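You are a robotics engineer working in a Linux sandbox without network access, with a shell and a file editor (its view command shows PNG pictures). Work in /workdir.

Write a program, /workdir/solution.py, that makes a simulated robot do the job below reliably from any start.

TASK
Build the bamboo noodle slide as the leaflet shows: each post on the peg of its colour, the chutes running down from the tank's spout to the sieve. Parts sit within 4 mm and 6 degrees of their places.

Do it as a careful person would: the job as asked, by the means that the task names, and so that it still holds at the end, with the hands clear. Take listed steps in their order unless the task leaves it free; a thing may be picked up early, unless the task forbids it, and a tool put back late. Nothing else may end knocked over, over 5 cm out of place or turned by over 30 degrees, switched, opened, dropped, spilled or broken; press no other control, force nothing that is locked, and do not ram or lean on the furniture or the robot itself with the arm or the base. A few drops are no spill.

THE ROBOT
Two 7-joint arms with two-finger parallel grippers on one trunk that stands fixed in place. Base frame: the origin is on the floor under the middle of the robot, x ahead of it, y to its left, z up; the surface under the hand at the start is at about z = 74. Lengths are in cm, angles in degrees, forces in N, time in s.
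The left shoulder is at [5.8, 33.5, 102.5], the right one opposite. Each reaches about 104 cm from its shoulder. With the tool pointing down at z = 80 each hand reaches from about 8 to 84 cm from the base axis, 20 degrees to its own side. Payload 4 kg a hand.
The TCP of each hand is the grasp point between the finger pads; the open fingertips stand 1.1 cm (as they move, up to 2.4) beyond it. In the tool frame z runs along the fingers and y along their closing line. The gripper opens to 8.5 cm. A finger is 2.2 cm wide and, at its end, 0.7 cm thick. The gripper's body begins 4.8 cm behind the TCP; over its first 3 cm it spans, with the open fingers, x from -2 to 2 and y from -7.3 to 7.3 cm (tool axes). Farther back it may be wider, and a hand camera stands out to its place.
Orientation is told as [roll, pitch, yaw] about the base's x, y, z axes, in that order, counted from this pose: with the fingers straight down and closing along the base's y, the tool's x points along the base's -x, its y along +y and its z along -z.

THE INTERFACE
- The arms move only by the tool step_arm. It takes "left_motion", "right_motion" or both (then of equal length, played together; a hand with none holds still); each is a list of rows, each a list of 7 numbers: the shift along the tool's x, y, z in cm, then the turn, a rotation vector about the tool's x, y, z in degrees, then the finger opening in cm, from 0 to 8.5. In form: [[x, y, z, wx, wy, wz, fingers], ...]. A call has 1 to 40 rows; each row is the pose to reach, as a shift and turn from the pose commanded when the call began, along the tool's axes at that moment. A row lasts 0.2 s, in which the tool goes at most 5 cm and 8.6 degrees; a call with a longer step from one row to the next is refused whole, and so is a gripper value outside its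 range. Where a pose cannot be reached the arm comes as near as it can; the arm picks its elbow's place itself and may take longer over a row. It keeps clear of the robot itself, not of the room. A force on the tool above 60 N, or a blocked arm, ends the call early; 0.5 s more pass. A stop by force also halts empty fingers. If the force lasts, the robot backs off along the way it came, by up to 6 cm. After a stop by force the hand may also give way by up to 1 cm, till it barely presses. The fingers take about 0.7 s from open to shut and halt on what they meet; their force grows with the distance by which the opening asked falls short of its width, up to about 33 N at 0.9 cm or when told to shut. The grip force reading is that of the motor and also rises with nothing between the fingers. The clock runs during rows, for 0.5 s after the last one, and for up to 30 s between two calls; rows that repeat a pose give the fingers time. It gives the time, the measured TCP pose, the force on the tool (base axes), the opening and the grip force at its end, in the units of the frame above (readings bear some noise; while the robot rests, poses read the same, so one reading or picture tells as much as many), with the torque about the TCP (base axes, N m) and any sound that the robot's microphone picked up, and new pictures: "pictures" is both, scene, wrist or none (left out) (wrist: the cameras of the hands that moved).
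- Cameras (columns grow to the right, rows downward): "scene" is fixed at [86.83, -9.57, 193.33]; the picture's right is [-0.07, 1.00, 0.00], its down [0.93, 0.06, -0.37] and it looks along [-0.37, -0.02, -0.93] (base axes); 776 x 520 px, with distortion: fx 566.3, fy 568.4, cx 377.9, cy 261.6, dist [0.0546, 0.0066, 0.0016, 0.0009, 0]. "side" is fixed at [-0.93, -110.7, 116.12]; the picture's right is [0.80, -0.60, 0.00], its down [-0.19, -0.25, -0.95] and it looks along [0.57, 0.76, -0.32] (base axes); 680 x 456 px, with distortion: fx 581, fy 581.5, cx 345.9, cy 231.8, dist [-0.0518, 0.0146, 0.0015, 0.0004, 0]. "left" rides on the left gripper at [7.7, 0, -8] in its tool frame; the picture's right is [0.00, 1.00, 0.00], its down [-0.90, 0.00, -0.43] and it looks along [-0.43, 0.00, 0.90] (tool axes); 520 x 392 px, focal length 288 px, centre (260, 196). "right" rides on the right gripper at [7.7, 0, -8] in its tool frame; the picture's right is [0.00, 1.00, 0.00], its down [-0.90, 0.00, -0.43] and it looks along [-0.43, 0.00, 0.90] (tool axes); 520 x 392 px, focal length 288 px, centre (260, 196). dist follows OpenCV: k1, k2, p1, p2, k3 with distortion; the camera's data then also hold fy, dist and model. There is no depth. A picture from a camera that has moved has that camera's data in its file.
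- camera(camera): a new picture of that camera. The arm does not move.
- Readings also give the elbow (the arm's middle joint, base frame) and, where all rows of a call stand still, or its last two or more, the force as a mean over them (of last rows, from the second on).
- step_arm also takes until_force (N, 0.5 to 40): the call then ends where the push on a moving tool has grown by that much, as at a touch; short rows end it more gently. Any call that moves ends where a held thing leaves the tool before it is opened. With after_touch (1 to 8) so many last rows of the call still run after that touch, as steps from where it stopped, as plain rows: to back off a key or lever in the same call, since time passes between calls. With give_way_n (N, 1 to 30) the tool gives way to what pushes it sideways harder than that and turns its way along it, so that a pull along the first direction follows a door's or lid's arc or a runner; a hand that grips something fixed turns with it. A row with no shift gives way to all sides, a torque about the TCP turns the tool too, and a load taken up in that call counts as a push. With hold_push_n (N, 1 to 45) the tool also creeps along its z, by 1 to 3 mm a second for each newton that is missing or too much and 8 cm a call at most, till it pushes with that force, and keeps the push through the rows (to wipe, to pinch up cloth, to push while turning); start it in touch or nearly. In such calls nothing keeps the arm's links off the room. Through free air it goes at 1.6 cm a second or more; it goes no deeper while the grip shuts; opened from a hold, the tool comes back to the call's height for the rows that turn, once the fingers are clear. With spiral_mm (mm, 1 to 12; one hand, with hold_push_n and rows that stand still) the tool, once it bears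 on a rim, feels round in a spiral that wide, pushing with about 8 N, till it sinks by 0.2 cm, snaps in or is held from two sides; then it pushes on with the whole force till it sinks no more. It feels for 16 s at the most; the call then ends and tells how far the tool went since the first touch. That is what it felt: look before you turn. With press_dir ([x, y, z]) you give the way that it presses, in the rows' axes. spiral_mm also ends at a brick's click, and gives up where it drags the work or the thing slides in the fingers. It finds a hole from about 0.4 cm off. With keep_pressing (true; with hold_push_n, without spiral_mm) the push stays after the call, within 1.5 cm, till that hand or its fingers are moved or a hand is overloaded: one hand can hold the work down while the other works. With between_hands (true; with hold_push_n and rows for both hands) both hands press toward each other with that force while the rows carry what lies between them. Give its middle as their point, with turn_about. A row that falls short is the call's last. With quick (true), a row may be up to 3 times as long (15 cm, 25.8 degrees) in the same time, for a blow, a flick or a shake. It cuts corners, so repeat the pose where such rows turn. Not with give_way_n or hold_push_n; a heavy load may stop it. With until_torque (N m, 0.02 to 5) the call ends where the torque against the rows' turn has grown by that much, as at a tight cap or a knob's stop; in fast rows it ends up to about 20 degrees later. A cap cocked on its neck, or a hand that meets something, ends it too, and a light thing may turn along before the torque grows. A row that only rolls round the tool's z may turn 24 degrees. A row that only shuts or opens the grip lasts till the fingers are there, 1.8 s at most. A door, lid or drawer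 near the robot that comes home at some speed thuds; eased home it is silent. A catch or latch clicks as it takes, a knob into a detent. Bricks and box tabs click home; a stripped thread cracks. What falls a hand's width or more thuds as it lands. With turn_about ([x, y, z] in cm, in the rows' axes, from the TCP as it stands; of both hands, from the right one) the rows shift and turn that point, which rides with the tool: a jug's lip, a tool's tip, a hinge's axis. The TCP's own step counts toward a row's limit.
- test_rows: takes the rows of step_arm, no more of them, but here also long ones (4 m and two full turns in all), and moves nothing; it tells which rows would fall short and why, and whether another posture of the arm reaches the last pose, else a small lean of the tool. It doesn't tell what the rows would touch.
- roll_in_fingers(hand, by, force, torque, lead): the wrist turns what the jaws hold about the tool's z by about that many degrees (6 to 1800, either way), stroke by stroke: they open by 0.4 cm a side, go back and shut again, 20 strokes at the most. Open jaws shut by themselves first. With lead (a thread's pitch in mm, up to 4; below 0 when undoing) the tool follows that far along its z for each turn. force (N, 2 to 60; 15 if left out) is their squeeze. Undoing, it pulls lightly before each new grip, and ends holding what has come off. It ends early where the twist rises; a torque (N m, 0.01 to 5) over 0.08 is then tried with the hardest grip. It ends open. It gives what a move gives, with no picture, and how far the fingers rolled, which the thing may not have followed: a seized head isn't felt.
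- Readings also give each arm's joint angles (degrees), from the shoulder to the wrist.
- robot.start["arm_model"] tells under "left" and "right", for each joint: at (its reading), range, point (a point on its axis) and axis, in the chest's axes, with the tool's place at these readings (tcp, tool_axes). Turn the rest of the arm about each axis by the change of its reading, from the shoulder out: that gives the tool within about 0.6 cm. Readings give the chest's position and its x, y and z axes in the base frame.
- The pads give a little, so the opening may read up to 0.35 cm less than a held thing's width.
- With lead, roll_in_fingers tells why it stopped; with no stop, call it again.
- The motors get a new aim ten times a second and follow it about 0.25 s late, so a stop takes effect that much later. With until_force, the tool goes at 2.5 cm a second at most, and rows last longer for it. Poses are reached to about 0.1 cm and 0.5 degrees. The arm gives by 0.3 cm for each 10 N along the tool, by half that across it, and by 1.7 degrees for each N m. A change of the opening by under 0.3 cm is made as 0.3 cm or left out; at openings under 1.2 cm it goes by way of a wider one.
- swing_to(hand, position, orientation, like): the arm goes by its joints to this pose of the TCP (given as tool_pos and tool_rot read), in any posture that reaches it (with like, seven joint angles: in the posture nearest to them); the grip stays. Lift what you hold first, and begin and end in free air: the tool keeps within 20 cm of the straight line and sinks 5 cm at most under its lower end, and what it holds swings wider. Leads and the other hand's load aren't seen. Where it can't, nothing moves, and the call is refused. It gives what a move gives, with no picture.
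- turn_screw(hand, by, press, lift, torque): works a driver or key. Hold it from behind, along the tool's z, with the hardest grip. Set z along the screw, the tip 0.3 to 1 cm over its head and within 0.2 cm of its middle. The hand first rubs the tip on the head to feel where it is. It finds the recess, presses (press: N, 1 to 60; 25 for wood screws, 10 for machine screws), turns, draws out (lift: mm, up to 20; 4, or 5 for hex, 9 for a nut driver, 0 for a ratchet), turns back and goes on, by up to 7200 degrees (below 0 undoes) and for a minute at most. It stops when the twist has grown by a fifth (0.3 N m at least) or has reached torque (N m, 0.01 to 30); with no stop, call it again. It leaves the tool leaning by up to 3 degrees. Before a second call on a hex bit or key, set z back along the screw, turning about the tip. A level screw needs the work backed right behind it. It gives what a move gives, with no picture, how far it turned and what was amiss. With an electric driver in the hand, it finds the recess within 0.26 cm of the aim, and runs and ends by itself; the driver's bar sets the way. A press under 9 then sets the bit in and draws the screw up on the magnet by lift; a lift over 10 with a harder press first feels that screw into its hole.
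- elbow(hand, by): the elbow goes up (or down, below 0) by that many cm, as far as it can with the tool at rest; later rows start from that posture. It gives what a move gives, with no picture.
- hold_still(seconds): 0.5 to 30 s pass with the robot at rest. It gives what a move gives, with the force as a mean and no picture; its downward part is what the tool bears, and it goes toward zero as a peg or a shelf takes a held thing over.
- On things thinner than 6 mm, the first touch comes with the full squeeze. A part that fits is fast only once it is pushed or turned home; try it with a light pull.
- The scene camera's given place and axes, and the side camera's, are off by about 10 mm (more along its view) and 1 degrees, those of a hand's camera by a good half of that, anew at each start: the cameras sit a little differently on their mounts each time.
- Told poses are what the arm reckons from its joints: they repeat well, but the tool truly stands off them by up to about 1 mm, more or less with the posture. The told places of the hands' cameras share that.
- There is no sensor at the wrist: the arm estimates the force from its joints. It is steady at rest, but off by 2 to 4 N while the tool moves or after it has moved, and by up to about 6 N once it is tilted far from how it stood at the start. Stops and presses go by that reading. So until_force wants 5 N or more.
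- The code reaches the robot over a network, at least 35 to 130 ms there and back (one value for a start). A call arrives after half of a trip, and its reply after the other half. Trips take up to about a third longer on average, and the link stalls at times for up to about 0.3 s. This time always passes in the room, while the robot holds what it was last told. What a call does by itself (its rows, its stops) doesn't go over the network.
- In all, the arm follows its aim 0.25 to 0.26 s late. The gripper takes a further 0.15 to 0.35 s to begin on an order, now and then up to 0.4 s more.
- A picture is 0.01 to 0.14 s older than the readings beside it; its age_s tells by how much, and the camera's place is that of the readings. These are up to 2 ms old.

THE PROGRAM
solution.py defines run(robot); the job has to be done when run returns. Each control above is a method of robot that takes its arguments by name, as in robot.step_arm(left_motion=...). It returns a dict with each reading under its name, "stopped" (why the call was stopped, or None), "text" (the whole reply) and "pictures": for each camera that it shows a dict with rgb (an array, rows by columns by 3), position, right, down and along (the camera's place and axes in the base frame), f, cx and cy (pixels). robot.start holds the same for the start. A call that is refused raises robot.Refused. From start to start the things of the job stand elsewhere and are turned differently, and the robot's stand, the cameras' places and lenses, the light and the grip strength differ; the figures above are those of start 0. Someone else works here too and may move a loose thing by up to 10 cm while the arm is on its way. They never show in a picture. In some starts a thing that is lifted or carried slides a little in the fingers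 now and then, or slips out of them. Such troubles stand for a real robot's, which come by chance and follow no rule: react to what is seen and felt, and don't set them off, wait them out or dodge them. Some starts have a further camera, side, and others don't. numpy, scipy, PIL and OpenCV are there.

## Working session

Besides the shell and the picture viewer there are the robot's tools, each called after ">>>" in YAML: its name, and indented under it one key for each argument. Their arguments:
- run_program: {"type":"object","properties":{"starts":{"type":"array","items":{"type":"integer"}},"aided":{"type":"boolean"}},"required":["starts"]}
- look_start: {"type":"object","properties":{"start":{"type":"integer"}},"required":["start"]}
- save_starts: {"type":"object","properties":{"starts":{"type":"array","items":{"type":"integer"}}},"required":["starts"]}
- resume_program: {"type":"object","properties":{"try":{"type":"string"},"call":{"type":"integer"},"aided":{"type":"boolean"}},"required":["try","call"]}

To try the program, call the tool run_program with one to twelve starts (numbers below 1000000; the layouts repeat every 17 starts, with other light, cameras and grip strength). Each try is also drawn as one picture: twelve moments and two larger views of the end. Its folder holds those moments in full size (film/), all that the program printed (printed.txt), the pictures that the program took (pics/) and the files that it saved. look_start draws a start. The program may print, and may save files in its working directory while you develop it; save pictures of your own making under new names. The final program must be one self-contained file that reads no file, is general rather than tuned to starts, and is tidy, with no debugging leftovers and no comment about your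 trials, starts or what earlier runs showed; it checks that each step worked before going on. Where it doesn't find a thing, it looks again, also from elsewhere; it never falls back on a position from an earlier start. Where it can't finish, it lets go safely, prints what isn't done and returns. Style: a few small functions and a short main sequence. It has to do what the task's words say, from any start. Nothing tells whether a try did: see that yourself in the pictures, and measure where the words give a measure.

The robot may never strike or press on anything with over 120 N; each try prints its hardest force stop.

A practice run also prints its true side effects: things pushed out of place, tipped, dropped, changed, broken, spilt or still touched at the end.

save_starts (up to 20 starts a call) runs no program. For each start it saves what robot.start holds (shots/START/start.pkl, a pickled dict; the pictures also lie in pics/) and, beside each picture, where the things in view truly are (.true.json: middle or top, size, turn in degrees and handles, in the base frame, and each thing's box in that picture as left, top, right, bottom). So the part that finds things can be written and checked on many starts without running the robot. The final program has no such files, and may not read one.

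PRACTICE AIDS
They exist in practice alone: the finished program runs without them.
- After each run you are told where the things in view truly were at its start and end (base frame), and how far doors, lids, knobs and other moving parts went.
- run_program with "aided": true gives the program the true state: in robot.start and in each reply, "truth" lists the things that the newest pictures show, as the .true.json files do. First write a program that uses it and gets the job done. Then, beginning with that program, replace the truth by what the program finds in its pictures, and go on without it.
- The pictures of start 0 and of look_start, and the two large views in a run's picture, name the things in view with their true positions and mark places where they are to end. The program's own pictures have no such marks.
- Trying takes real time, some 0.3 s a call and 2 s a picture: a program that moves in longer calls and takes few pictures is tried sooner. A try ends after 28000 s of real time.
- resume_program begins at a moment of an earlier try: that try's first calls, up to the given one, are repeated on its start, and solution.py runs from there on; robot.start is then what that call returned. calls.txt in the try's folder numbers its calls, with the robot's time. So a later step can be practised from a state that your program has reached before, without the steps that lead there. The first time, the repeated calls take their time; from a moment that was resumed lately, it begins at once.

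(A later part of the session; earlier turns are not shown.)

```bash
cd /workdir; cat src/g_look.py; sed -n 60,142p src/d_arm.py
```

```text
# ---------------------------------------------------------------- moving about and looking

SURVEY = {"right": [(48, -5, -90), (62, -25, -90), (40, -42, -90), (55, -54, -90), (42, -74, 90), (62, -52, 90),
                    (44, -34, 90)],
          "left": [(62, 24, 90), (42, 12, 90), (55, -5, 90), (44, 4, -90), (60, 20, -90), (42, 36, -90)]}
CAMERA = np.array([7.7, 0, -8])
CAMERA_SLANT = 25.6


def sits_at(thing, goal):
    """Whether a thing is within the task's tolerance of a pose."""
    off, shape = inv(goal) @ thing.T, thing.shape
    turned = min(angle((off @ spin)[:3, 2], UP) for spin in shape.spins) if shape.is_round else norm(turn_of(off))
    return norm(moved(off, shape.centre) - shape.centre) < 0.4 and turned < 6


class Bench:
    """The hands, and what is known to stand where; lost things keep the pose in which they were last seen."""

    def __init__(self, robot):
        self.hands = [Hand(robot, side) for side in SURVEY]
        self.base, self.area, self.surveyed = None, WORK_AREA, False
        self.setbacks, self.random = 0, np.random.default_rng(0)
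        self.fixtures, self.loose, self.lost, self.built = [], [], [], {}

    def things(self, *without):
        everything = (self.base, *self.fixtures, *self.built.values(), *self.loose)
        return [thing for thing in everything if thing not in without]

    def room(self, *without):
        return Room(self.things(*without) + self.lost)

    def missing(self):
        held = [hand.load for hand in self.hands if hand.load]
        return list((Counter(KIT) - Counter(thing.shape for thing in self.things() + held)).elements())

    def whims(self, count):
        """Random costs that vary the choice of grip after setbacks."""
        return self.random.uniform(0, 1.5 * self.setbacks, count)

    def to_do(self):
        return [index for index in range(len(STEPS)) if index not in self.built]

    def carries(self, thing):
        return any(self.built.get(k) is thing for index in self.built for k, _ in STEPS[index].anchors)

    def add(self, thing):
        """Notes a thing as built if it sits in a free place of its kind, and else as loose."""
        for index in self.to_do():
            step = STEPS[index]
            if step.shape is thing.shape and all(k in self.built for k, _ in step.anchors):
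                if sits_at(thing, self.goal(step)):
                    self.built[index] = thing
                    return
        self.loose.append(settled(thing, self.things()))

    def remove(self, thing):
        self.loose = [other for other in self.loose if other is not thing]
        self.built = {index: other for index, other in self.built.items() if other is not thing}

    def lose(self, thing):
        self.remove(thing)
        self.lost.append(thing)

    def move_base(self, change):
        for thing in (self.base, *self.built.values()):
            thing.T = change @ thing.T

    def way(self, step):
        return self.base.T[:3, :3] @ step.way

    def goal(self, step):
        """Where a step's part belongs, given where the parts that carry it really stand."""
        goal = self.base.T @ step.T
        if not step.anchors:
            return goal
        meant = np.array([moved(self.base.T @ STEPS[k].T, point) for k, point in step.anchors])
        found = np.array([moved(self.built[k].T, point) for k, point in step.anchors])
        yaw = heading(found[-1] - found[0]) - heading(meant[-1] - meant[0])
        offset = step.share * (found - meant).mean(0)[:2]
        return nudged(goal, np.r_[offset, 0, 0, 0, yaw], moved(inv(goal), meant.mean(0)))


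def viewpoint(place, yaw, off):
    """The tool pose that has the camera at a place, looking so many degrees off straight down."""
    return shift(*place) @ turn(z=yaw) @ turn(y=CAMERA_SLANT - off) @ FINGERS_DOWN @ shift(*-CAMERA)


def travel(bench, hand, goal, opening=WIDE_OPEN):
    """Goes to a pose, clear of everything known, and sets an empty hand's opening on the way."""
    opening = hand.opening if hand.load else opening
    legs = route(hand, goal, bench.room(), opening, bench.area[0, 0]) if bench.base else high_route(hand, goal)
    up, *onward = (paced(leg, pace) for leg, pace in zip(legs, (2.5, 3, 2.5) if hand.load else (3.5, 4.6, 3)))
    stop = hand.play(np.vstack([up, *onward]), [hand.opening] * len(up) + [opening] * sum(map(len, onward)))
    note("travel", hand.side, goal[:3, 3], stop, gap(hand.pose, goal), hand.read("joint angles"))  # DEV
    if stop or norm(hand.pose[:3, 3] - goal[:3, 3]) > 0.8:
        raise Trouble(f"the {hand.side} hand was stopped on its way")
    hand.raise_elbow()


def park(bench, hand):
    """Takes a hand out of the way, high at its own side."""
    goal = poses_of([42, 62 * SIDES[hand.side], CRUISE, 0, 0, 180])
    if norm(hand.pose[:3, 3] - goal[:3, 3]) > 2:
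        travel(bench, hand, goal)
    if hand.twisted and not hand.load:
        hand.untwist()
        note("untwist", hand.read("joint angles"), gap(goal, hand.pose))  # DEV


def make_way(bench, hand):
    """Readies a hand for work: the other one is parked, and so is this one if its arm is twisted."""
    for other in sorted(bench.hands, key=lambda other: other is hand):
        if other is not hand or hand.twisted:
            park(bench, other)


def sweep(bench, scatter=0):
    """Views of the whole table, from places scattered by so much."""
    views = []
    for hand in bench.hands:
        make_way(bench, hand)
        for x, y, yaw in SURVEY[hand.side]:
            aside = shift(*bench.random.uniform(-scatter, scatter, 2))
            travel(bench, hand, aside @ viewpoint((x, y, CRUISE + 9), yaw, 12))
            views.append(hand.look())
    return views


def vantage_points(hand, target, room, height):
    """The poses from which a hand's camera can look down on a point from a height above it."""
    poses = np.array([viewpoint(target + height * (UP - np.tan(np.radians(off)) * turn(z=yaw)[:3, 0]), yaw, off)
                      for off in (22, 38) for yaw in range(0, 360, 20)])
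    poses = poses[slack(hand.side, poses) > 12]
    return [T for T in poses if min(room.gaps(hand.side, T, gripper_boxes(0, WIDE_OPEN))) > 2.5]


def look_around(bench, target, count, hands, height=29):
    """Views of a point from sides far apart, by whichever of the hands has most choice."""
    def novelty(T):
        return min([angle(T[:3, 0], other[:3, 0]) for other in chosen], default=0) + 40 * bench.random.random()

    choices = {hand: vantage_points(hand, target, bench.room(), height) for hand in hands}
    hand, chosen, views = max(hands, key=lambda hand: len(choices[hand])), [], []
    for _ in choices[hand][:count]:
        chosen.append(max(choices[hand], key=novelty))
    make_way(bench, hand)
    for T in sorted(chosen, key=lambda T: abs(course_of(hand.side, T)[5] - hand.course[5])):
        travel(bench, hand, T)
        views.append(hand.look())
    return views


def shows(views, thing, others):
    """Whether enough of a thing's edges lie open to the views to judge it by."""
    return edge_count([thing], [view for view in views if view.inside(view.project(thing.centre)[0])], others) > 40


def recheck(bench, views, things):
    """Counts those of the things as lost that the views should show but don't, from the top down."""
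    for thing in sorted(things, key=lambda thing: -thing.centre[2]):
        others = bench.things(thing)
        if not bench.carries(thing) and shows(views, thing, others):
            match = refit(thing, views, others, (0.2, 0.2, 0.15, 2, 2, 2))[1]
            if match < GONE:
                note("gone", round(match, 2), desc(thing))  # DEV
                snap("gone", views[0], [thing], others)  # DEV
                bench.lose(thing)


def confirm(bench, index, views):
    """Measures a built part; it is built no longer if it sits wrong, also when looked at from other sides."""
    thing, others = bench.built[index], bench.things(bench.built[index])
    for again in (False, True):
        if again:
            views = views + look_around(bench, thing.centre, 3, [views[0].hand], height=26)
        change, match = track([thing], views, others, FLAT * (0.12, 0.12, 1, 1, 1, 1), (0.5, 0.5, 0.5, 4, 4, 3))
        seen = thing.after(change)
        snap("placed", views[-1], [seen], others, index, round(match, 2), gap(thing.T, seen.T), gap(bench.goal(STEPS[index]), seen.T)[:3])  # DEV
        if match > THERE and sits_at(seen, bench.goal(STEPS[index])):
            thing.T = seen.T
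            return
    bench.remove(thing)
    (bench.loose if match > THERE else bench.lost).append(seen)
    raise Trouble(f"the {thing.shape.name} does not sit in its place")


def find_missing(bench, views, area, least):
    for shape in bench.missing():
        hints = [thing for thing in bench.lost if thing.shape is shape]
        score, thing = search(shape, views, bench.things(), area, hints)
        note("search", round(score, 2), desc(thing), truth_near(thing))  # DEV
        if score > least:
            bench.add(thing)


def survey(bench, scatter):
    """Finds the base, calibrates the cameras on it and finds everything else."""
    bench.base = None
    views = sweep(bench, scatter)
    for hand in bench.hands:
        hand.grey = grey_of([view.raw for view in views if view.hand is hand])
    bench.base = find_base(views)
    bench.fixtures = [find_leaflet(views, bench.base)]
    for hand in bench.hands[::-1]:
        views += look_around(bench, bench.base.centre, 2, [hand])
    bench.base = calibrate(bench.hands, views, bench.base)
    bench.fixtures = [find_leaflet(views, bench.base)]
    bench.area = Evidence(views, [bench.base], *WORK_AREA).table()
    bench.fixtures += find_trays(views, bench.things(), bench.area)
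    note("base", desc(bench.base), bench.area.ravel(), *map(desc, bench.fixtures))  # DEV
    find_missing(bench, views, bench.area, LEAST)
    bench.surveyed = True


def follow_base(bench):
    """Finds the base again, with all that is built on it."""
    views = look_around(bench, bench.base.centre, 3, bench.hands)
    site = [bench.base, *bench.built.values()]
    guesses = [T @ end @ inv(bench.base.T) for end in (SAME, turn(z=180))
               for T in Evidence(views, [], *bench.area).candidates(BASE, 0, TABLE_TOP, 2)]
    change, match = track(site, views, bench.things(*site), FLAT * 0.3, FLAT * 1.5, [SAME, *guesses])
    note("follow", round(match, 2), gap(bench.base.T, change @ bench.base.T))  # DEV
    if match > THERE:
        bench.move_base(change)
    recheck(bench, views, [*bench.loose, *bench.built.values()])


def look_for_missing(bench):
    """Looks for what is missing, first near where it was last seen and then all over the table."""
    if bench.base in bench.lost:
        bench.lost.remove(bench.base)
        follow_base(bench)
    if bench.lost:
        low, high = bench.area
        middle = np.clip(bench.lost[0].centre[:2], low + 3, high - 3)
        views = look_around(bench, np.r_[middle, TABLE_TOP + 2], 3, bench.hands)
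        recheck(bench, views, [*bench.loose, *bench.built.values()])
        find_missing(bench, views, np.clip([middle - 20, middle + 20], low, high), SURE)
    if bench.missing():
        views = sweep(bench, scatter=4)
        recheck(bench, views, [*bench.loose, *bench.built.values()])
        find_missing(bench, views, bench.area, LEAST)
    bench.lost = []


def paced(courses, pace):
    """The poses of rows that follow courses at so many cm a row at the most, easing in and out."""
    gaps = np.diff(courses, axis=0)
    rows = np.r_[0, np.cumsum(np.maximum(norm(gaps[:, :3], axis=1) / pace, norm(gaps[:, 3:], axis=1) / 8) + 1e-6)]
    count = int(np.ceil(rows[-1])) + 2 if rows[-1] > 0.5 else 1
    speed = np.minimum(np.minimum(np.arange(count), np.arange(count)[::-1]) + 1, 3)
    at = rows[-1] * np.cumsum(speed) / speed.sum()
    return poses_of(np.transpose([np.interp(at, rows, column) for column in np.transpose(courses)]))


class Hand:
    """One arm: its last reading, its camera's true mounting and what it holds (in the tool's frame)."""

    def __init__(self, robot, side):
        self.robot, self.side, self.reading, self.opening = robot, side, robot.start, WIDE_OPEN
        self.mount, self.grey, self.load, self.grip = SAME, np.ones(3), None, None

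    def read(self, name):
        return self.reading[f"{self.side}_{name}"]

    @property
    def pose(self):
        turned = Rotation.from_euler("xyz", self.read("tool_rot"), degrees=True).as_matrix()
        return frame(turned, self.read("tool_pos")) @ FINGERS_DOWN

    @property
    def course(self):
        return course_of(self.side, self.pose, self.read("joint angles")[6])

    @property
    def carried(self):
        return Thing(self.load.shape, self.pose @ self.load.T)

    @property
    def holds(self):
        return max(self.grip.width - 0.6, 0.1) < self.read("gripper_width") < self.grip.width + 0.45

    @property
    def twisted(self):
        """Whether the shoulder has rolled over into a posture that leaves little room to move."""
        return abs(self.read("joint angles")[2]) > 80

    def pose_for(self, goal):
        """The tool pose that has the load at a goal and is turned least from the present one."""
        return min(goal @ self.load.shape.spins @ inv(self.load.T), key=lambda T: norm(turn_of(inv(self.pose) @ T)))

    def play(self, poses, openings=None, **options):
        """Runs through the poses; tells why the arm stopped early, if it did."""
        openings = np.full(len(poses), self.opening) if openings is None else openings
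        for first in range(0, len(poses), 40):
            steps = inv(self.pose) @ poses[first:first + 40]
            rows = [[*step[:3, 3].tolist(), *turn_of(step).tolist(), float(opening)]
                    for step, opening in zip(steps, openings[first:])]
            self.reading = self.robot.step_arm(**{f"{self.side}_motion": rows}, **options)
            self.opening = rows[-1][-1]
            if self.reading["stopped"]:
                return self.reading["stopped"]
        return None

    def go(self, T, pace=2.0, **options):
        """Goes straight to a pose nearby."""
        start, end = self.course, course_of(self.side, T)
        end[5] += 360 * np.round((start[5] - end[5]) / 360)
        return self.play(paced([start, end], pace), **options)

    def set_fingers(self, opening):
        self.play([self.pose], [opening])

    def raise_elbow(self):
        """Brings the elbow back up if it has swung aside."""
        if norm(posture(self.side, self.pose[None])[2][0] - self.read("elbow")) > 11:
            self.reading = self.robot.elbow(hand=self.side, by=30)

    def untwist(self):
        """Swings the arm into its usual posture; the tool needs free air around it."""
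        usual = posture(self.side, self.pose[None])[0][0]
        self.reading = self.robot.swing_to(hand=self.side, position=list(self.read("tool_pos")),
                                           orientation=list(self.read("tool_rot")), like=usual.tolist())

    def look(self):
        return View(self, self.robot.camera(camera=self.side)["pictures"][self.side])
```

```bash
cd /workdir; cat src/e_bench.py src/f_plan.py
```

```text
# ---------------------------------------------------------------- what stands where

WORK_AREA = np.array([(17, -94), (92, 58)])
LEAST, SURE = 0.17, 0.3  # scores of a search
GONE, THERE = 0.14, 0.25  # shares of matching edges
FLAT = np.array([1, 1, 1e-4, 1e-4, 1e-4, 1])
LANDMARKS = np.array([(*place, BASE_TOP) for place in [*sum(PEGS.values(), []), *CUP_RINGS, TUB_RING]])
KIT = {CHUTE: 3, TUB: 1, SIEVE: 1, TANK: 1, CUP: 2, **{post: 2 for post in POSTS.values()}, LID: 1, SPOUT: 1}
Guess = namedtuple("Guess", "score thing")


def refit(thing, views, others, spread, axes=None):
    """A thing where the views show it, and how well its edges match there."""
    change, match = fit([thing], views, others, spread, axes)
    return thing.after(change), match


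def edge_count(things, views, others):
    """How many of the things' edge points the views should show."""
    return sum(len(outline(view, things, others).points) for view in views)


def track(things, views, others, spread, wider, guesses=(SAME,), axes=None):
    """Fits things close to their poses, unless they match clearly better after a wider fit from a guessed motion."""
    def tried(guess, reach):
        change, match = fit([thing.after(guess) for thing in things], views, others, reach, axes)
        return change @ guess, match

    def support(pair):
        return pair[1] * edge_count([thing.after(pair[0]) for thing in things], views, others) ** 0.25

    near = tried(SAME, spread)
    far = tried(max((tried(guess, wider) for guess in guesses), key=support)[0], spread)
    return far if support(far) > 1.12 * support(near) + 0.06 else near


def sightings(T, views):
    """The base as each view that covers it would place it, starting from a pose, and how well it matches."""
    fits = [(view, refit(Thing(BASE, T), [view], [], FLAT * (1.3, 1.3, 1, 1, 1, 2))[0]) for view in views
            if view.inside(view.project(moved(T, LANDMARKS))[0]).sum() >= 7]
    return [(view, *refit(base, [view], [], (0.2, 0.2, 0.5, 1, 1, 0.5))) for view, base in fits]


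def find_base(views):
    guesses = [T @ end for T in Evidence(views, [], *WORK_AREA).candidates(BASE, 0, TABLE_TOP, 2)
               for end in (SAME, turn(z=180))]
    return Thing(BASE, max(guesses, key=lambda T: sum(match for *_, match in sightings(T, views))))


def calibrate(hands, views, rough):
    """Works out, from how the base shows in the views, where it is and how each camera sits on its hand."""
    def unpack(x):
        for hand, offset in zip(hands, x[3:].reshape(-1, 6)):
            hand.mount = shift(*offset[:3]) @ turn(*offset[3:])
        return shift(*x[:2]) @ rough.T @ turn(z=x[2])

    def misfit(x):
        marks = moved(unpack(x), LANDMARKS)
        errors = [(view.project(marks)[0] - spots)[view.inside(spots)].ravel() / 0.5 for view, spots in seen]
        return np.concatenate([*errors, x[3:] / 0.6])

    seen = [(view, view.project(moved(base.T, LANDMARKS))[0])
            for view, base, match in sightings(rough.T, views) if match > 0.25]
    if any(sum(view.hand is hand for view, _ in seen) < 2 for hand in hands):
        raise Trouble("the base does not show well enough")
    return Thing(BASE, unpack(least_squares(misfit, np.zeros(3 + 6 * len(hands)), loss="soft_l1").x))


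def find_leaflet(views, base):
    """The leaflet stands where the views agree on what is printed on its page."""
    def agreed(x, yaw):
        plane = shift(x, base.centre[1], TABLE_TOP) @ turn(z=yaw) @ PAGE @ turn(y=-90) @ shift(y=-40)
        shown = np.array([view.flattened(detail, plane, (40, 160)) for view, detail in zip(views, details)])
        return np.convolve(np.cbrt(shown.sum(0) ** 2 - (shown ** 2).sum(0)).sum(0), np.ones(84), "valid")

    greys = [np.log(view.rgb.mean(2) + 8) for view in views]
    details = [np.clip(cv2.GaussianBlur(g, (0, 0), 2) - cv2.GaussianBlur(g, (0, 0), 7), -0.1, 0.1) for g in greys]
    x, yaw = base.centre[0] + 24, 0
    for xs, yaws in ((np.arange(-12, 13), np.arange(-15, 16, 3)), (np.arange(-3, 4) / 4, np.arange(-2, 3))):
        x, yaw = max(itertools.product(x + xs, yaw + yaws), key=lambda guess: agreed(*guess).max())
    aside = CELL * agreed(x, yaw).argmax() - 19
    rough = Thing(LEAFLET, shift(x, base.centre[1], TABLE_TOP) @ turn(z=yaw) @ shift(y=aside))
    return refit(rough, views, [base], FLAT * (0.3, 1.5, 1, 1, 1, 0.5))[0]


def ground(points, things, margin):
    """The height of the table, tray or base under each point, with these grown by a margin."""
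    heights = np.full(len(points), TABLE_TOP)
    for thing in things:
        if thing.shape in (BASE, *TRAYS):
            half = thing.shape.solids[0].half
            on = (np.abs(moved(inv(thing.T), points)[:, :2]) < half[:2] + margin).all(1)
            heights[on] = TABLE_TOP + 2 * half[2]
    return heights


def judged(thing, views, others, spread=(0.7, 0.7, 0.5, 8, 8, 6)):
    """A guess fitted to the views and scored by its edges, its colours and how it rests on the ground."""
    thing, _ = refit(thing, views, others, spread)
    thing, match = refit(thing, views, others, (0.3, 0.3, 0.3, 5, 5, 3))
    sunk = np.max(ground(thing.skin, others, -0.3) - thing.skin[:, 2])
    score = match * colour_match(thing, views, others) * np.interp(sunk, (0.2, 1.5), (1, 0.5))
    return Guess(0 if overlaps(thing, others) else score, thing)


def settled(thing, others):
    """A thing put exactly on the ground, and exactly level, where it nearly is so."""
    T = thing.T
    for rest in thing.shape.rests:
        up = T[:3, :3] @ rest[2, :3] if thing.shape is not SPOUT else unit(UP - T[:3, 2] * T[2, 2])
        if angle(up, UP) < 2.5:
            T = nudged(T, np.r_[0, 0, 0, unit(np.cross(up, UP)) * angle(up, UP)], thing.shape.centre)
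    skin = moved(T, thing.shape.skin)
    sunk = np.max(ground(skin, others, -0.3) - skin[:, 2])
    return Thing(thing.shape, shift(z=sunk) @ T if abs(sunk) < 0.45 else T)


def overlaps(thing, others):
    near = [other.skin for other in others if norm(other.centre - thing.centre) < other.shape.radius + 2]
    return bool(near) and np.mean(cKDTree(np.vstack(near)).query(thing.skin)[0] < 0.25) > 0.3


def best_of(guesses):
    return max(guesses, key=lambda guess: guess.score)


def right_way_round(guess, views, others):
    for other in guess.thing.shape.lookalikes if guess.score > LEAST else ():
        guess = best_of([guess, judged(Thing(guess.thing.shape, guess.thing.T @ other), views, others)])
    return guess


def search(shape, views, known, area, hints=()):
    """The likeliest place of a shape besides the known things; odd rests are tried if the usual one fails."""
    evidence = Evidence(views, known, *area)
    best = best_of([Guess(-1, None), *(judged(hint, views, known) for hint in hints)])
    heights = (TRAY_TOP / 2, BASE_TOP) if hints else (TRAY_TOP / 2,)
    for rest in range(len(shape.rests)):
        for height in heights:
            guesses = evidence.candidates(shape, rest, TABLE_TOP + height, 4)
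            best = best_of([best, *(judged(Thing(shape, T), views, known) for T in guesses)])
        if best.score > SURE:
            break
    return right_way_round(best, views, known)


def find_trays(views, known, area):
    """The trays on the two sides of the base, each turned so that its x points away from the robot."""
    middle, trays = known[0].centre[1], []
    for shape, half in zip(TRAYS, ([(area[0, 0], middle), area[1]], [area[0], (area[1, 0], middle)])):
        guesses = [T @ turn(z=90 * round(-heading(T[:3, 0]) / 90))
                   for T in Evidence(views, known, *np.array(half)).candidates(shape, 0, TABLE_TOP, 5)]
        tray, match = max((refit(Thing(shape, T), views, known, FLAT * (1.5, 1.5, 1, 1, 1, 4)) for T in guesses),
                          key=lambda pair: pair[1])
        trays += [tray] if match > 0.25 else []
    return trays


# ---------------------------------------------------------------- keeping clear

BACK, LIFT, CRUISE = 4.5, 4.0, 108
Plan = namedtuple("Plan", "cost hand thing grip pick place")
NO_PLAN = Plan(np.inf, *[None] * 5)


@lru_cache(256)
def gripper_boxes(width, opening):
    """Boxes around a gripper whose fingers move between two openings: x from, x to, |y| from, |y| to, and front."""
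    tip, inner, outer = fingertips(width), width / 2, opening / 2
    return np.array([(-1.1, 1.1, inner, outer + 0.75, tip), (-1.1, 1.1, inner, outer + 1.45, tip - 0.6),
                     (-1.5, 1.5, inner, outer + 3.0, tip - 3.75), (-2, 2, inner, outer + 3.8, tip - 5.5),
                     (-2, 2, 0, 7.2, -6), (-2, 2, 0, 3.75, -4.8), (-3.75, 3.75, 0, 3.75, -10.5),
                     (6.5, 10.2, 0, 1.4, -8.6), (-5.7, -3, 0, 2, -8.6), (-5, 8.3, 0, 4.8, -14.2)])


def box_gap(boxes, points):
    """The least distance, up to 3 cm, from points in the tool's frame to boxes that reach back to the wrist."""
    x, y, z = points[:, 0], np.abs(points[:, 1]), points[:, 2]
    near = (y < 11) & (x > -9) & (x < 13) & (z < 5.5) & (z > -38)
    x, y, z = x[near, None], y[near, None], z[near, None]
    gaps = [np.maximum(boxes[:, 0] - x, x - boxes[:, 1]), np.maximum(boxes[:, 2] - y, y - boxes[:, 3]), z - boxes[:, 4]]
    return np.sqrt((np.maximum(gaps, 0) ** 2).sum(0).min(initial=9))


class Room:
    """The things that a hand and its load have to keep clear of; a gripper at work, by a margin at least."""

    def __init__(self, things, margin=0.2):
        self.things, self.margin = things, margin
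        points = np.vstack([thing.skin for thing in things])
        self.points = points[points[:, 2] > ground(points, things, 0.1) + 0.1]
        self.tree, self.costs = cKDTree(self.points), {}

    def height(self, points):
        return np.min(points[:, 2] - ground(points, self.things, 0.3))

    def distance(self, points, reach):
        return self.tree.query(points, distance_upper_bound=reach)[0].min()

    def gaps(self, side, T, boxes, load=None):
        """How far an arm with its tool at a pose, and its load, stay from the things and from the ground."""
        corners = np.vstack([np.c_[boxes[:, x], y * boxes[:, 3], boxes[:, 4]] for x in (0, 1) for y in (-1, 1)])
        _, _, (elbow,), (wrist,) = posture(side, T[None])
        arm = np.linspace(wrist, elbow, 8)
        aside = min(box_gap(boxes, moved(inv(T), self.points)), self.distance(arm, 12) - 7)
        above = min(self.height(moved(T, corners)), self.height(arm) - 7)
        if load is not None:
            skin = moved(T @ load.T, load.shape.skin[::4])
            aside, above = min(aside, self.distance(skin, 3)), min(above, self.height(skin))
        return aside, above

    def crowding(self, side, T, grip):
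        """The cost of the gripper's nearness to things while it opens or shuts at a pose, or lifts from there."""
        aside, above = self.gaps(side, T, gripper_boxes(grip.width, grip.opening))
        if aside < self.margin or above < 0.6 * self.margin:
            return np.inf
        if T[2, 2] > -0.99:
            lifted = [self.gaps(side, shift(z=z) @ T, gripper_boxes(grip.width, grip.width))[0] for z in (2.5, 6)]
            aside = min(aside, *lifted)
        return 8 * max(0, 1 - aside / 1.3) ** 2 if aside >= self.margin else np.inf

    def cheapest(self, side, poses, costs, grip, bound=np.inf):
        """Of poses with costs of their own, the one that costs least with its crowding, if under a bound."""
        best = None
        for index in np.argsort(costs):
            if costs[index] >= bound:
                break
            key = side, poses[index].tobytes(), grip.opening
            if key not in self.costs:
                self.costs[key] = self.crowding(side, poses[index], grip)
            cost = costs[index] + self.costs[key]
            if cost < bound:
                bound, best = cost, poses[index]
        return (np.inf if best is None else bound), best


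def strain(side, poses):
    """The cost of working at poses, which the arm must also reach when drawn back and when lifted."""
    least = np.min([slack(side, p) for p in (poses, poses @ shift(z=-BACK), shift(z=LIFT + 2) @ poses)], axis=0)
    return np.where(least > 4, 8 * np.maximum(0, 1 - least / 28) ** 2, np.inf)


@lru_cache
def usable_grips(shape):
    """The grips in which the open fingers pass the shape, and only their pads come to touch it."""
    def usable(grip):
        skin = moved(inv(grip.T), shape.skin)
        return (box_gap(gripper_boxes(grip.opening, grip.opening)[:2], skin) > 0
                and box_gap(gripper_boxes(grip.width + 0.5, grip.width)[2:], skin) > 0.25)

    return list(filter(usable, shape.grips))


def plan_move(hands, thing, goal, room, whim, firm=True, bound=np.inf):
    """The cheapest way to take a thing to a goal in one grip; whims are random costs that vary a second try."""
    grips, best = [grip for grip in usable_grips(thing.shape) if grip.firm or not firm], NO_PLAN
    tools = thing.shape.spins[None] @ np.array([grip.T for grip in grips])[:, None]
    for hand in hands:
        picks, places = thing.T @ tools, goal @ tools
        pick_costs, place_costs = strain(hand.side, picks), strain(hand.side, places)
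        own = np.array([grip.cost for grip in grips]) + whim(len(grips))
        floors = own + pick_costs.min(1) + place_costs.min(1)
        for k in np.argsort(floors):
            spare = min(bound, best.cost) - own[k]
            if floors[k] >= spare + own[k]:
                break
            first, pick = room.cheapest(hand.side, picks[k], pick_costs[k], grips[k], spare - place_costs[k].min())
            if pick is not None:
                second, place = room.cheapest(hand.side, places[k], place_costs[k], grips[k], spare - first)
                if place is not None:
                    best = Plan(own[k] + first + second, hand, thing, grips[k], pick, place)
    return best


def free_spots(shape, rest, room, area, near):
    """Poses for a resting shape on level ground; first the roomy ones clear of the base, central and near a point."""
    (edge, right), (_, left) = area
    flat, base, spots = cKDTree(room.points[:, :2]), cKDTree(room.things[0].skin[:, :2]), []
    yaws = (0,) if shape.is_round and abs(rest[2, 2]) > 0.99 else range(0, 360, 45)
    for x, y, yaw in itertools.product(np.arange(edge + 5, 75, 2.0), np.arange(right + 8, left - 8, 2.0), yaws):
        spot = shift(x, y) @ turn(z=yaw) @ rest
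        foot = moved(spot, shape.skin[::9])
        space = min(flat.query(foot[:, :2], distance_upper_bound=7)[0].min(), 6, foot[:, 0].min() - edge)
        if space > 2:
            heights = ground(np.vstack([foot + (a, b, 0) for a in (-1, 1) for b in (-1, 1)]), room.things, 0)
            if np.ptp(heights) == 0 and heights[0] < TABLE_TOP + BASE_TOP - 0.1:
                space += min(base.query(foot[:, :2])[0].min(), 11) / 2
                cost = abs(x - 48) / 10 + np.hypot(x - near[0], y - near[1]) / 12 - space
                spots.append((cost, shift(z=heights[0]) @ spot))
    return [spot for _, spot in sorted(spots, key=lambda pair: pair[0])]


def within_reach(side, courses, wanted):
    """The courses, each moved toward or away from the shoulder as little as it takes to have the wanted slack."""
    out = courses[:, :2] - shoulder(side)[:2]
    way = np.c_[unit(out) * np.sign(48 - norm(out, axis=1, keepdims=True)), np.zeros((len(out), 4))]
    tries = courses[:, None] + np.arange(0, 20, 0.5)[:, None] * way[:, None]
    good = slack(side, poses_of(tries)) >= wanted
    return tries[np.arange(len(tries)), good.argmax(1)] if good.any(1).all() else None


def high_route(hand, goal):
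    """Three legs to a high pose that keep above anything that may stand on the table."""
    start, end = hand.course, course_of(hand.side, goal)
    raised = np.r_[start[:2], max(start[2], CRUISE - 2), start[3:]]
    return [start, raised], [raised, end], [end, end]


def humped(path, clear):
    """A path with heights as low as are clear; it climbs ahead of what is in its way and has no dips."""
    def rising(courses):
        height = min(path[[0, -1], 2])
        for course in courses:
            while height < CRUISE + 20 and not clear(np.r_[course[:2], height, course[3:]][None]):
                height += 1.5
            yield height

    heights, stations = np.minimum([*rising(path)], [*rising(path[::-1])][::-1]), np.arange(len(path))
    heights[[0, -1]] = np.maximum(heights, path[:, 2])[[0, -1]]
    return np.c_[path[:, :2], (heights - 1.5 * np.abs(stations[:, None] - stations)).max(1), path[:, 3:]]


def bowed_paths(hand, path, clear, edge):
    """A path bowed this way and that, and humped; first where a load is low and far from the table's near edge."""
    def hazard(path):
        x, _, z, _ = (poses_of(path) @ [*(hand.load.centre if hand.load else (0, 0, 0)), 1]).T
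        return np.mean(z + 0.6 * np.maximum(0, edge + 20 - x))

    arc = np.sin(np.linspace(0, np.pi, len(path)))[:, None] * np.eye(6)[0] * norm(path[-1, :2] - path[0, :2])
    yield from sorted((humped(path + bow * arc, clear) for bow in (0, 0.12, -0.12, 0.24)), key=hazard)


def line(*stops):
    """Closely spaced courses that run straight from stop to stop."""
    return np.vstack([np.linspace(a, b, int(max(norm((b - a)[:3]) / 1.5, norm((b - a)[3:]) / 6)) + 2)
                      for a, b in zip(stops, stops[1:])])


def way_out(course, clear):
    """The nearest course, at or beside the one given, from which the hand can rise freely."""
    for far, yaw in [(0, 0), *itertools.product((2, 4, 7), range(0, 360, 30))]:
        aside = course + far * np.r_[turn(z=yaw)[:2, 0], 0.5, 0, 0, 0]
        if clear(line(course, aside, np.r_[aside[:2], max(aside[2], CRUISE + 3), aside[3:]])):
            return aside
    return course


def route(hand, goal, room, opening, edge):
    """Three legs to a pose: up, across (level if the hand is empty) and down; or straight to one nearby."""
    def clear(boxes, least, leg):
        leg = within_reach(hand.side, leg, wanted)
        return leg is not None and all((np.array(room.gaps(hand.side, T, boxes, hand.load)) >= least).all()
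                                       for T in poses_of(leg))

    start, end = hand.course, course_of(hand.side, goal)
    wanted = min(8, slack(hand.side, poses_of([start, end])).min() - 0.01)
    width = round(min(hand.read("gripper_width"), WIDE_OPEN), 1)
    openings = (width, width, width) if hand.load else (width, max(width, opening), opening)
    boxes = [gripper_boxes(min(width, each), each) for each in openings]
    first, last = (0.6 * np.minimum(room.gaps(hand.side, poses_of(course), box, hand.load), 1) - 0.01
                   for course, box in ((start, boxes[0]), (end, boxes[2])))
    if len(line(start, end)) < 9 and clear(boxes[1], np.minimum(first, last) / 0.65, line(start, end)):
        return [start] * 2, within_reach(hand.side, line(start, end), wanted), [end] * 2
    leaving, crossing, arriving = (partial(clear, *pair) for pair in zip(boxes, (first, 2, last)))
    for sidestep in (False, True):
        out, back = (way_out(start, leaving), way_out(end, arriving)) if sidestep else (start, end)
        path = line(out, back)
        level = [] if hand.load else [np.c_[path[:, :2], np.full(len(path), path[:, 2].max()), path[:, 3:]]]
        for path in itertools.chain(level, bowed_paths(hand, path, crossing, edge)):
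            for floor in path[:, 2].min() + np.arange(0, 30, 1.5):
                path[:, 2] = np.maximum(path[:, 2], floor)
                up, down = line(start, out, path[0]), line(path[-1], back, end)
                if leaving(up) and crossing(path) and arriving(down):
                    return [within_reach(hand.side, leg, wanted) for leg in (up, path, down)]
    raise Trouble("there is no clear way")
```

>>> run_program:
  starts: [32,33,34,35,36,37]
  aided: false

```text
start 32: the program ran to its end; ended at 1269 s after 591 calls; force stops 0; side effects: none; picture: runs/027_start32/film.png
truly, at the start (base frame, cm): noodle slide base middle [52.4, -29.0, 75.7], turned -91.0 degrees; red-banded bamboo post middle [56.0, -7.0, 77.3], turned -90.0 degrees; red-banded bamboo post middle [65.9, 19.2, 76.5], turned -83.0 degrees; yellow-banded bamboo post middle [56.0, -0.8, 79.2], turned -90.0 degrees; yellow-banded bamboo post middle [39.2, 12.9, 79.2], turned -33.0 degrees; blue-banded bamboo post middle [56.0, 5.4, 81.1], turned -90.0 degrees; blue-banded bamboo post middle [62.8, 5.4, 81.1], turned -90.0 degrees; white-banded bamboo post middle [56.0, 11.6, 82.8], turned -90.0 degrees; white-banded bamboo post middle [62.8, 11.6, 82.8], turned -90.0 degrees; bamboo chute middle [49.6, -59.6, 77.2], turned 90.0 degrees; bamboo chute middle [40.6, -79.1, 76.4], turned -170.0 degrees; bamboo chute middle [62.0, -54.7, 77.2], turned 137.0 degrees; bamboo water tank middle [47.4, 9.3, 78.8], turned -90.0 degrees; cane spout middle [69.7, 10.5, 74.6], turned -68.0 degrees; tank lid middle [51.5, 20.2, 75.3], turned -111.0 degrees; striped dipping cup middle [48.0, -6.8, 77.1], turned -141.0 degrees
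truly, at the end (base frame, cm): noodle slide base middle [52.4, -29.0, 75.7], turned -91.0 degrees; red-banded bamboo post middle [43.3, -37.9, 78.1], turned -90.0 degrees; red-banded bamboo post middle [43.3, -26.9, 78.1], turned -129.0 degrees; yellow-banded bamboo post middle [47.7, -39.4, 80.0], turned -126.0 degrees; yellow-banded bamboo post middle [58.7, -39.5, 80.0], turned -34.0 degrees; blue-banded bamboo post middle [60.7, -24.0, 81.9], turned -106.0 degrees; blue-banded bamboo post middle [60.6, -35.0, 81.9], turned 135.0 degrees; white-banded bamboo post middle [63.3, -16.9, 83.6], turned -106.0 degrees; white-banded bamboo post middle [58.1, -16.8, 83.6], turned -91.0 degrees; bamboo chute middle [60.7, -29.5, 89.6], turned -91.0 degrees; bamboo chute middle [53.3, -39.5, 85.8], turned 179.0 degrees; bamboo chute middle [43.3, -32.4, 82.0], turned 90.0 degrees; bamboo water tank middle [60.7, -17.6, 94.6], turned -89.0 degrees; cane spout middle [60.7, -30.0, 90.2], turned 89.0 degrees; tank lid middle [60.8, -16.9, 99.2], turned -111.0 degrees; striped dipping cup middle [53.1, -25.2, 77.9], turned -141.0 degrees
Trying again: the left hand was stopped on its way.
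Trying again: no spout is to be seen.
Trying again: no spout is to be seen.
Trying again: no spout is to be seen.
Trying again: no spout is to be seen.
Trying again: no spout is to be seen.
Trying again: no spout is to be seen.
Trying again: no spout is to be seen.
Trying again: no spout is to be seen.
Trying again: no spout is to be seen.
Trying again: no spout is to be seen.
Trying again: no spout is to be seen.
Stopped: the spout could not be put in its place.
Not in place: spout.

start 33: the program ran to its end; ended at 667 s after 281 calls; force stops 0; side effects: none; picture: runs/027_start33/film.png
truly, at the start (base frame, cm): noodle slide base middle [47.7, -25.0, 75.7], turned -89.0 degrees; red-banded bamboo post middle [51.0, -2.0, 77.3], turned -90.0 degrees; red-banded bamboo post middle [73.9, 9.4, 76.5], turned 60.0 degrees; yellow-banded bamboo post middle [51.0, 4.2, 79.2], turned -90.0 degrees; yellow-banded bamboo post middle [58.1, 6.0, 79.2], turned 22.0 degrees; blue-banded bamboo post middle [51.0, 10.4, 81.1], turned -90.0 degrees; blue-banded bamboo post middle [57.8, 10.4, 81.1], turned -90.0 degrees; white-banded bamboo post middle [51.0, 16.6, 82.8], turned -90.0 degrees; white-banded bamboo post middle [57.8, 16.6, 82.8], turned -90.0 degrees; bamboo chute middle [47.1, -55.4, 77.2], turned 94.0 degrees; bamboo chute middle [54.2, -60.7, 77.2], turned -89.0 degrees; bamboo chute middle [60.7, -54.5, 77.2], turned -86.0 degrees; bamboo water tank middle [31.7, 23.3, 78.4], turned 10.0 degrees; cane spout middle [33.6, 10.1, 75.4], turned -178.0 degrees; tank lid middle [44.7, 27.9, 75.3], turned 166.0 degrees; striped dipping cup middle [43.2, 6.7, 77.1], turned -90.0 degrees
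truly, at the end (base frame, cm): noodle slide base middle [47.7, -25.0, 75.7], turned -89.0 degrees; red-banded bamboo post middle [38.6, -23.2, 78.1], turned -89.0 degrees; red-banded bamboo post middle [38.7, -34.2, 78.1], turned 15.0 degrees; yellow-banded bamboo post middle [54.2, -35.4, 80.0], turned -89.0 degrees; yellow-banded bamboo post middle [43.3, -35.6, 80.0], turned 39.0 degrees; blue-banded bamboo post middle [55.9, -19.9, 81.9], turned -89.0 degrees; blue-banded bamboo post middle [56.0, -30.8, 81.9], turned 76.0 degrees; white-banded bamboo post middle [53.2, -12.7, 83.6], turned -104.0 degrees; white-banded bamboo post middle [58.4, -12.7, 83.6], turned -89.0 degrees; bamboo chute middle [38.7, -28.8, 82.0], turned 91.0 degrees; bamboo chute middle [48.8, -35.5, 85.8], turned -179.0 degrees; bamboo chute middle [55.9, -25.4, 89.6], turned -90.0 degrees; bamboo water tank middle [55.8, -13.5, 94.6], turned -89.0 degrees; cane spout middle [55.8, -18.3, 93.9], turned -89.0 degrees; tank lid middle [55.8, -12.7, 99.2], turned 167.0 degrees; striped dipping cup middle [47.3, -29.0, 77.9], turned -44.0 degrees
The slide is built.

start 34: the program ran to its end; ended at 659 s after 280 calls; force stops 0; side effects: none; picture: runs/027_start34/film.png
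truly, at the start (base frame, cm): noodle slide base middle [48.6, -19.3, 75.7], turned -91.0 degrees; red-banded bamboo post middle [51.0, 3.0, 77.3], turned -90.0 degrees; red-banded bamboo post middle [37.2, 14.3, 77.3], turned -138.0 degrees; yellow-banded bamboo post middle [51.0, 9.2, 79.2], turned -90.0 degrees; yellow-banded bamboo post middle [61.6, 36.2, 78.4], turned -4.0 degrees; blue-banded bamboo post middle [51.0, 15.4, 81.1], turned -90.0 degrees; blue-banded bamboo post middle [57.8, 15.4, 81.1], turned -90.0 degrees; white-banded bamboo post middle [51.0, 21.6, 82.8], turned -90.0 degrees; white-banded bamboo post middle [57.8, 21.6, 82.8], turned -90.0 degrees; bamboo chute middle [44.6, -49.6, 77.2], turned 90.0 degrees; bamboo chute middle [51.4, -49.6, 77.2], turned 90.0 degrees; bamboo chute middle [73.7, -59.7, 76.4], turned -121.0 degrees; bamboo water tank middle [35.6, 24.9, 78.5], turned -142.0 degrees; cane spout middle [54.3, 5.4, 75.4], turned -91.0 degrees; tank lid middle [49.2, 30.4, 75.3], turned -135.0 degrees; striped dipping cup middle [43.2, 11.7, 77.1], turned -90.0 degrees
truly, at the end (base frame, cm): noodle slide base middle [48.6, -19.3, 75.7], turned -91.0 degrees; red-banded bamboo post middle [39.5, -17.3, 78.1], turned -75.0 degrees; red-banded bamboo post middle [39.3, -28.3, 78.1], turned 161.0 degrees; yellow-banded bamboo post middle [54.8, -30.0, 80.0], turned -91.0 degrees; yellow-banded bamboo post middle [43.8, -29.8, 80.0], turned -79.0 degrees; blue-banded bamboo post middle [56.9, -14.5, 81.9], turned -91.0 degrees; blue-banded bamboo post middle [56.7, -25.5, 81.9], turned 134.0 degrees; white-banded bamboo post middle [54.4, -7.3, 83.6], turned -90.0 degrees; white-banded bamboo post middle [59.6, -7.4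, 83.6], turned -61.0 degrees; bamboo chute middle [49.3, -29.9, 85.8], turned 179.0 degrees; bamboo chute middle [39.4, -22.8, 82.0], turned 89.0 degrees; bamboo chute middle [56.8, -20.0, 89.6], turned -91.0 degrees; bamboo water tank middle [57.0, -8.1, 94.6], turned -91.0 degrees; cane spout middle [56.9, -12.8, 93.9], turned 89.0 degrees; tank lid middle [57.0, -7.4, 99.2], turned 150.0 degrees; striped dipping cup middle [49.3, -15.6, 77.9], turned -90.0 degrees
The slide is built.

start 35: the program ran to its end; ended at 644 s after 275 calls; force stops 0; side effects: none; picture: runs/027_start35/film.png
truly, at the start (base frame, cm): noodle slide base middle [50.6, -24.8, 75.7], turned -89.0 degrees; red-banded bamboo post middle [51.0, -2.0, 77.3], turned -90.0 degrees; red-banded bamboo post middle [55.5, -4.5, 77.3], turned 112.0 degrees; yellow-banded bamboo post middle [51.0, 4.2, 79.2], turned -90.0 degrees; yellow-banded bamboo post middle [28.3, 11.4, 78.4], turned 20.0 degrees; blue-banded bamboo post middle [51.0, 10.4, 81.1], turned -90.0 degrees; blue-banded bamboo post middle [57.8, 10.4, 81.1], turned -90.0 degrees; white-banded bamboo post middle [51.0, 16.6, 82.8], turned -90.0 degrees; white-banded bamboo post middle [57.8, 16.6, 82.8], turned -90.0 degrees; bamboo chute middle [47.2, -54.1, 77.2], turned 90.0 degrees; bamboo chute middle [54.0, -54.1, 77.2], turned 90.0 degrees; bamboo chute middle [60.8, -54.1, 77.2], turned -90.0 degrees; bamboo water tank middle [60.2, 26.8, 78.0], turned 53.0 degrees; cane spout middle [26.7, 16.7, 74.6], turned 113.0 degrees; tank lid middle [35.2, 6.7, 76.1], turned -90.0 degrees; striped dipping cup middle [45.5, 9.0, 77.1], turned -179.0 degrees
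truly, at the end (base frame, cm): noodle slide base middle [50.6, -24.8, 75.7], turned -89.0 degrees; red-banded bamboo post middle [41.5, -23.0, 78.1], turned -89.0 degrees; red-banded bamboo post middle [41.7, -34.0, 78.1], turned 98.0 degrees; yellow-banded bamboo post middle [57.1, -35.2, 80.0], turned -89.0 degrees; yellow-banded bamboo post middle [46.1, -35.3, 80.0], turned 17.0 degrees; blue-banded bamboo post middle [58.7, -19.6, 81.9], turned -89.0 degrees; blue-banded bamboo post middle [58.9, -30.7, 81.9], turned 76.0 degrees; white-banded bamboo post middle [56.0, -12.5, 83.6], turned -104.0 degrees; white-banded bamboo post middle [61.2, -12.5, 83.6], turned -89.0 degrees; bamboo chute middle [41.6, -28.5, 82.0], turned 91.0 degrees; bamboo chute middle [58.9, -25.1, 89.6], turned -89.0 degrees; bamboo chute middle [51.6, -35.3, 85.8], turned -179.0 degrees; bamboo water tank middle [58.6, -13.3, 94.6], turned -90.0 degrees; cane spout middle [58.7, -18.0, 93.9], turned 91.0 degrees; tank lid middle [58.7, -12.5, 99.2], turned -82.0 degrees; striped dipping cup middle [50.3, -28.8, 77.9], turned 137.0 degrees
The slide is built.

start 36: the program ran to its end; ended at 1923 s after 901 calls; force stops 0; side effects: slide spout is still touched; picture: runs/027_start36/film.png
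truly, at the start (base frame, cm): noodle slide base middle [41.9, -8.5, 75.7], turned -90.0 degrees; red-banded bamboo post middle [46.0, 13.0, 77.3], turned -90.0 degrees; red-banded bamboo post middle [65.2, 33.0, 76.5], turned 56.0 degrees; yellow-banded bamboo post middle [46.0, 19.2, 79.2], turned -90.0 degrees; yellow-banded bamboo post middle [23.8, 23.3, 78.4], turned 105.0 degrees; blue-banded bamboo post middle [46.0, 25.4, 81.1], turned -90.0 degrees; blue-banded bamboo post middle [52.8, 25.4, 81.1], turned -90.0 degrees; white-banded bamboo post middle [46.0, 31.6, 82.8], turned -90.0 degrees; white-banded bamboo post middle [52.8, 31.6, 82.8], turned -90.0 degrees; bamboo chute middle [42.3, -40.5, 77.2], turned 83.0 degrees; bamboo chute middle [49.0, -41.3, 77.2], turned 83.0 degrees; bamboo chute middle [63.1, -46.5, 75.7], turned 72.0 degrees; bamboo water tank middle [44.1, 40.7, 78.0], turned -121.0 degrees; cane spout middle [50.1, 12.4, 75.4], turned 107.0 degrees; tank lid middle [32.0, 42.0, 75.3], turned -159.0 degrees; striped dipping cup middle [38.8, 19.4, 77.1], turned 11.0 degrees
truly, at the end (base frame, cm): noodle slide base middle [41.9, -8.5, 75.7], turned -90.0 degrees; red-banded bamboo post middle [32.8, -6.6, 78.1], turned -59.0 degrees; red-banded bamboo post middle [32.8, -17.6, 78.1], turned 57.0 degrees; yellow-banded bamboo post middle [48.3, -18.9, 80.0], turned -89.0 degrees; yellow-banded bamboo post middle [37.3, -19.0, 80.0], turned 105.0 degrees; blue-banded bamboo post middle [50.1, -14.5, 81.9], turned 106.0 degrees; blue-banded bamboo post middle [50.1, -3.5, 81.9], turned -89.0 degrees; white-banded bamboo post middle [47.5, 3.8, 83.6], turned -90.0 degrees; white-banded bamboo post middle [52.7, 3.7, 83.6],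 turned -90.0 degrees; bamboo chute middle [42.8, -18.9, 85.8], turned 180.0 degrees; bamboo chute middle [32.8, -12.1, 82.0], turned 90.0 degrees; bamboo chute middle [50.1, -9.0, 89.6], turned -90.0 degrees; bamboo water tank middle [50.1, 4.6, 94.6], turned 90.0 degrees; cane spout middle [50.0, -1.8, 94.2], turned 91.0 degrees; tank lid middle [50.1, 3.8, 99.2], turned -113.0 degrees; striped dipping cup middle [42.5, -4.6, 77.9], turned 12.0 degrees
Trying again: the spout does not go home.
Trying again: the spout does not go home.
Trying again: the spout does not go home.
Trying again: the spout does not go home.
Trying again: the spout does not go home.
Trying again: the spout does not go home.
Trying again: the spout does not go home.
Trying again: the spout does not go home.
Trying again: the spout does not go home.
ution.py", line 1668, in insert
    home = slide_home(hand, place, way, step.depth) if step.shape is SPOUT else lower_home(hand, place, step.depth)
           ~~~~~~~~~~^^^^^^^^^^^^^^^^^^^^^^^^^^^^^^
  File "solution.py", line 1647, in slide_home
    view = hand.look()
  File "solution.py", line 869, in look
    return View(self, self.robot.camera(camera=self.side)["pictures"][self.side])
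                      ~~~~~~~~~~~~~~~~~^^^^^^^^^^^^^^^^^^
  File "solution.py", line 1912, in call
    if LOG['calls'] > MAXCALLS: raise SystemExit
                                ^^^^^^^^^^^^^^^^
SystemExit

start 37: the program ran to its end; ended at 660 s after 292 calls; force stops 0; side effects: none; picture: runs/027_start37/film.png
truly, at the start (base frame, cm): noodle slide base middle [49.2, -23.6, 75.7], turned -90.0 degrees; red-banded bamboo post middle [51.0, -2.0, 77.3], turned -90.0 degrees; red-banded bamboo post middle [33.5, 0.4, 77.3], turned -140.0 degrees; yellow-banded bamboo post middle [51.0, 4.2, 79.2], turned -90.0 degrees; yellow-banded bamboo post middle [63.7, 23.0, 78.4], turned -44.0 degrees; blue-banded bamboo post middle [51.0, 10.4, 81.1], turned -90.0 degrees; blue-banded bamboo post middle [57.8, 10.4, 81.1], turned -90.0 degrees; white-banded bamboo post middle [51.0, 16.6, 82.8], turned -90.0 degrees; white-banded bamboo post middle [57.8, 16.6, 82.8], turned -90.0 degrees; bamboo chute middle [45.9, -54.2, 77.2], turned 89.0 degrees; bamboo chute middle [52.6, -54.3, 77.2], turned 89.0 degrees; bamboo chute middle [59.4, -54.5, 77.2], turned -91.0 degrees; bamboo water tank middle [40.5, 29.1, 78.0], turned 58.0 degrees; cane spout middle [44.2, 14.5, 75.4], turned 33.0 degrees; tank lid middle [35.2, 6.7, 76.1], turned -90.0 degrees; striped dipping cup middle [43.2, 6.7, 77.1], turned -90.0 degrees
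truly, at the end (base frame, cm): noodle slide base middle [49.2, -23.6, 75.7], turned -90.0 degrees; red-banded bamboo post middle [40.1, -21.7, 78.1], turned -90.0 degrees; red-banded bamboo post middle [40.0, -32.7, 78.1], turned -140.0 degrees; yellow-banded bamboo post middle [55.5, -34.1, 80.0], turned -90.0 degrees; yellow-banded bamboo post middle [44.5, -34.1, 80.0], turned -17.0 degrees; blue-banded bamboo post middle [57.4, -18.6, 81.9], turned -90.0 degrees; blue-banded bamboo post middle [57.4, -29.6, 81.9], turned 136.0 degrees; white-banded bamboo post middle [54.8, -11.4, 83.6], turned -105.0 degrees; white-banded bamboo post middle [60.0, -11.4, 83.6], turned -90.0 degrees; bamboo chute middle [40.1, -27.2, 82.0], turned 90.0 degrees; bamboo chute middle [57.4, -24.1, 89.6], turned -90.0 degrees; bamboo chute middle [50.0, -34.1, 85.8], turned -180.0 degrees; bamboo water tank middle [57.4, -12.1, 94.6], turned -90.0 degrees; cane spout middle [57.4, -16.9, 93.9], turned -90.0 degrees; tank lid middle [57.4, -11.4, 99.2], turned -90.0 degrees; striped dipping cup middle [49.8, -19.8, 77.9], turned -91.0 degrees
The slide is built.
```

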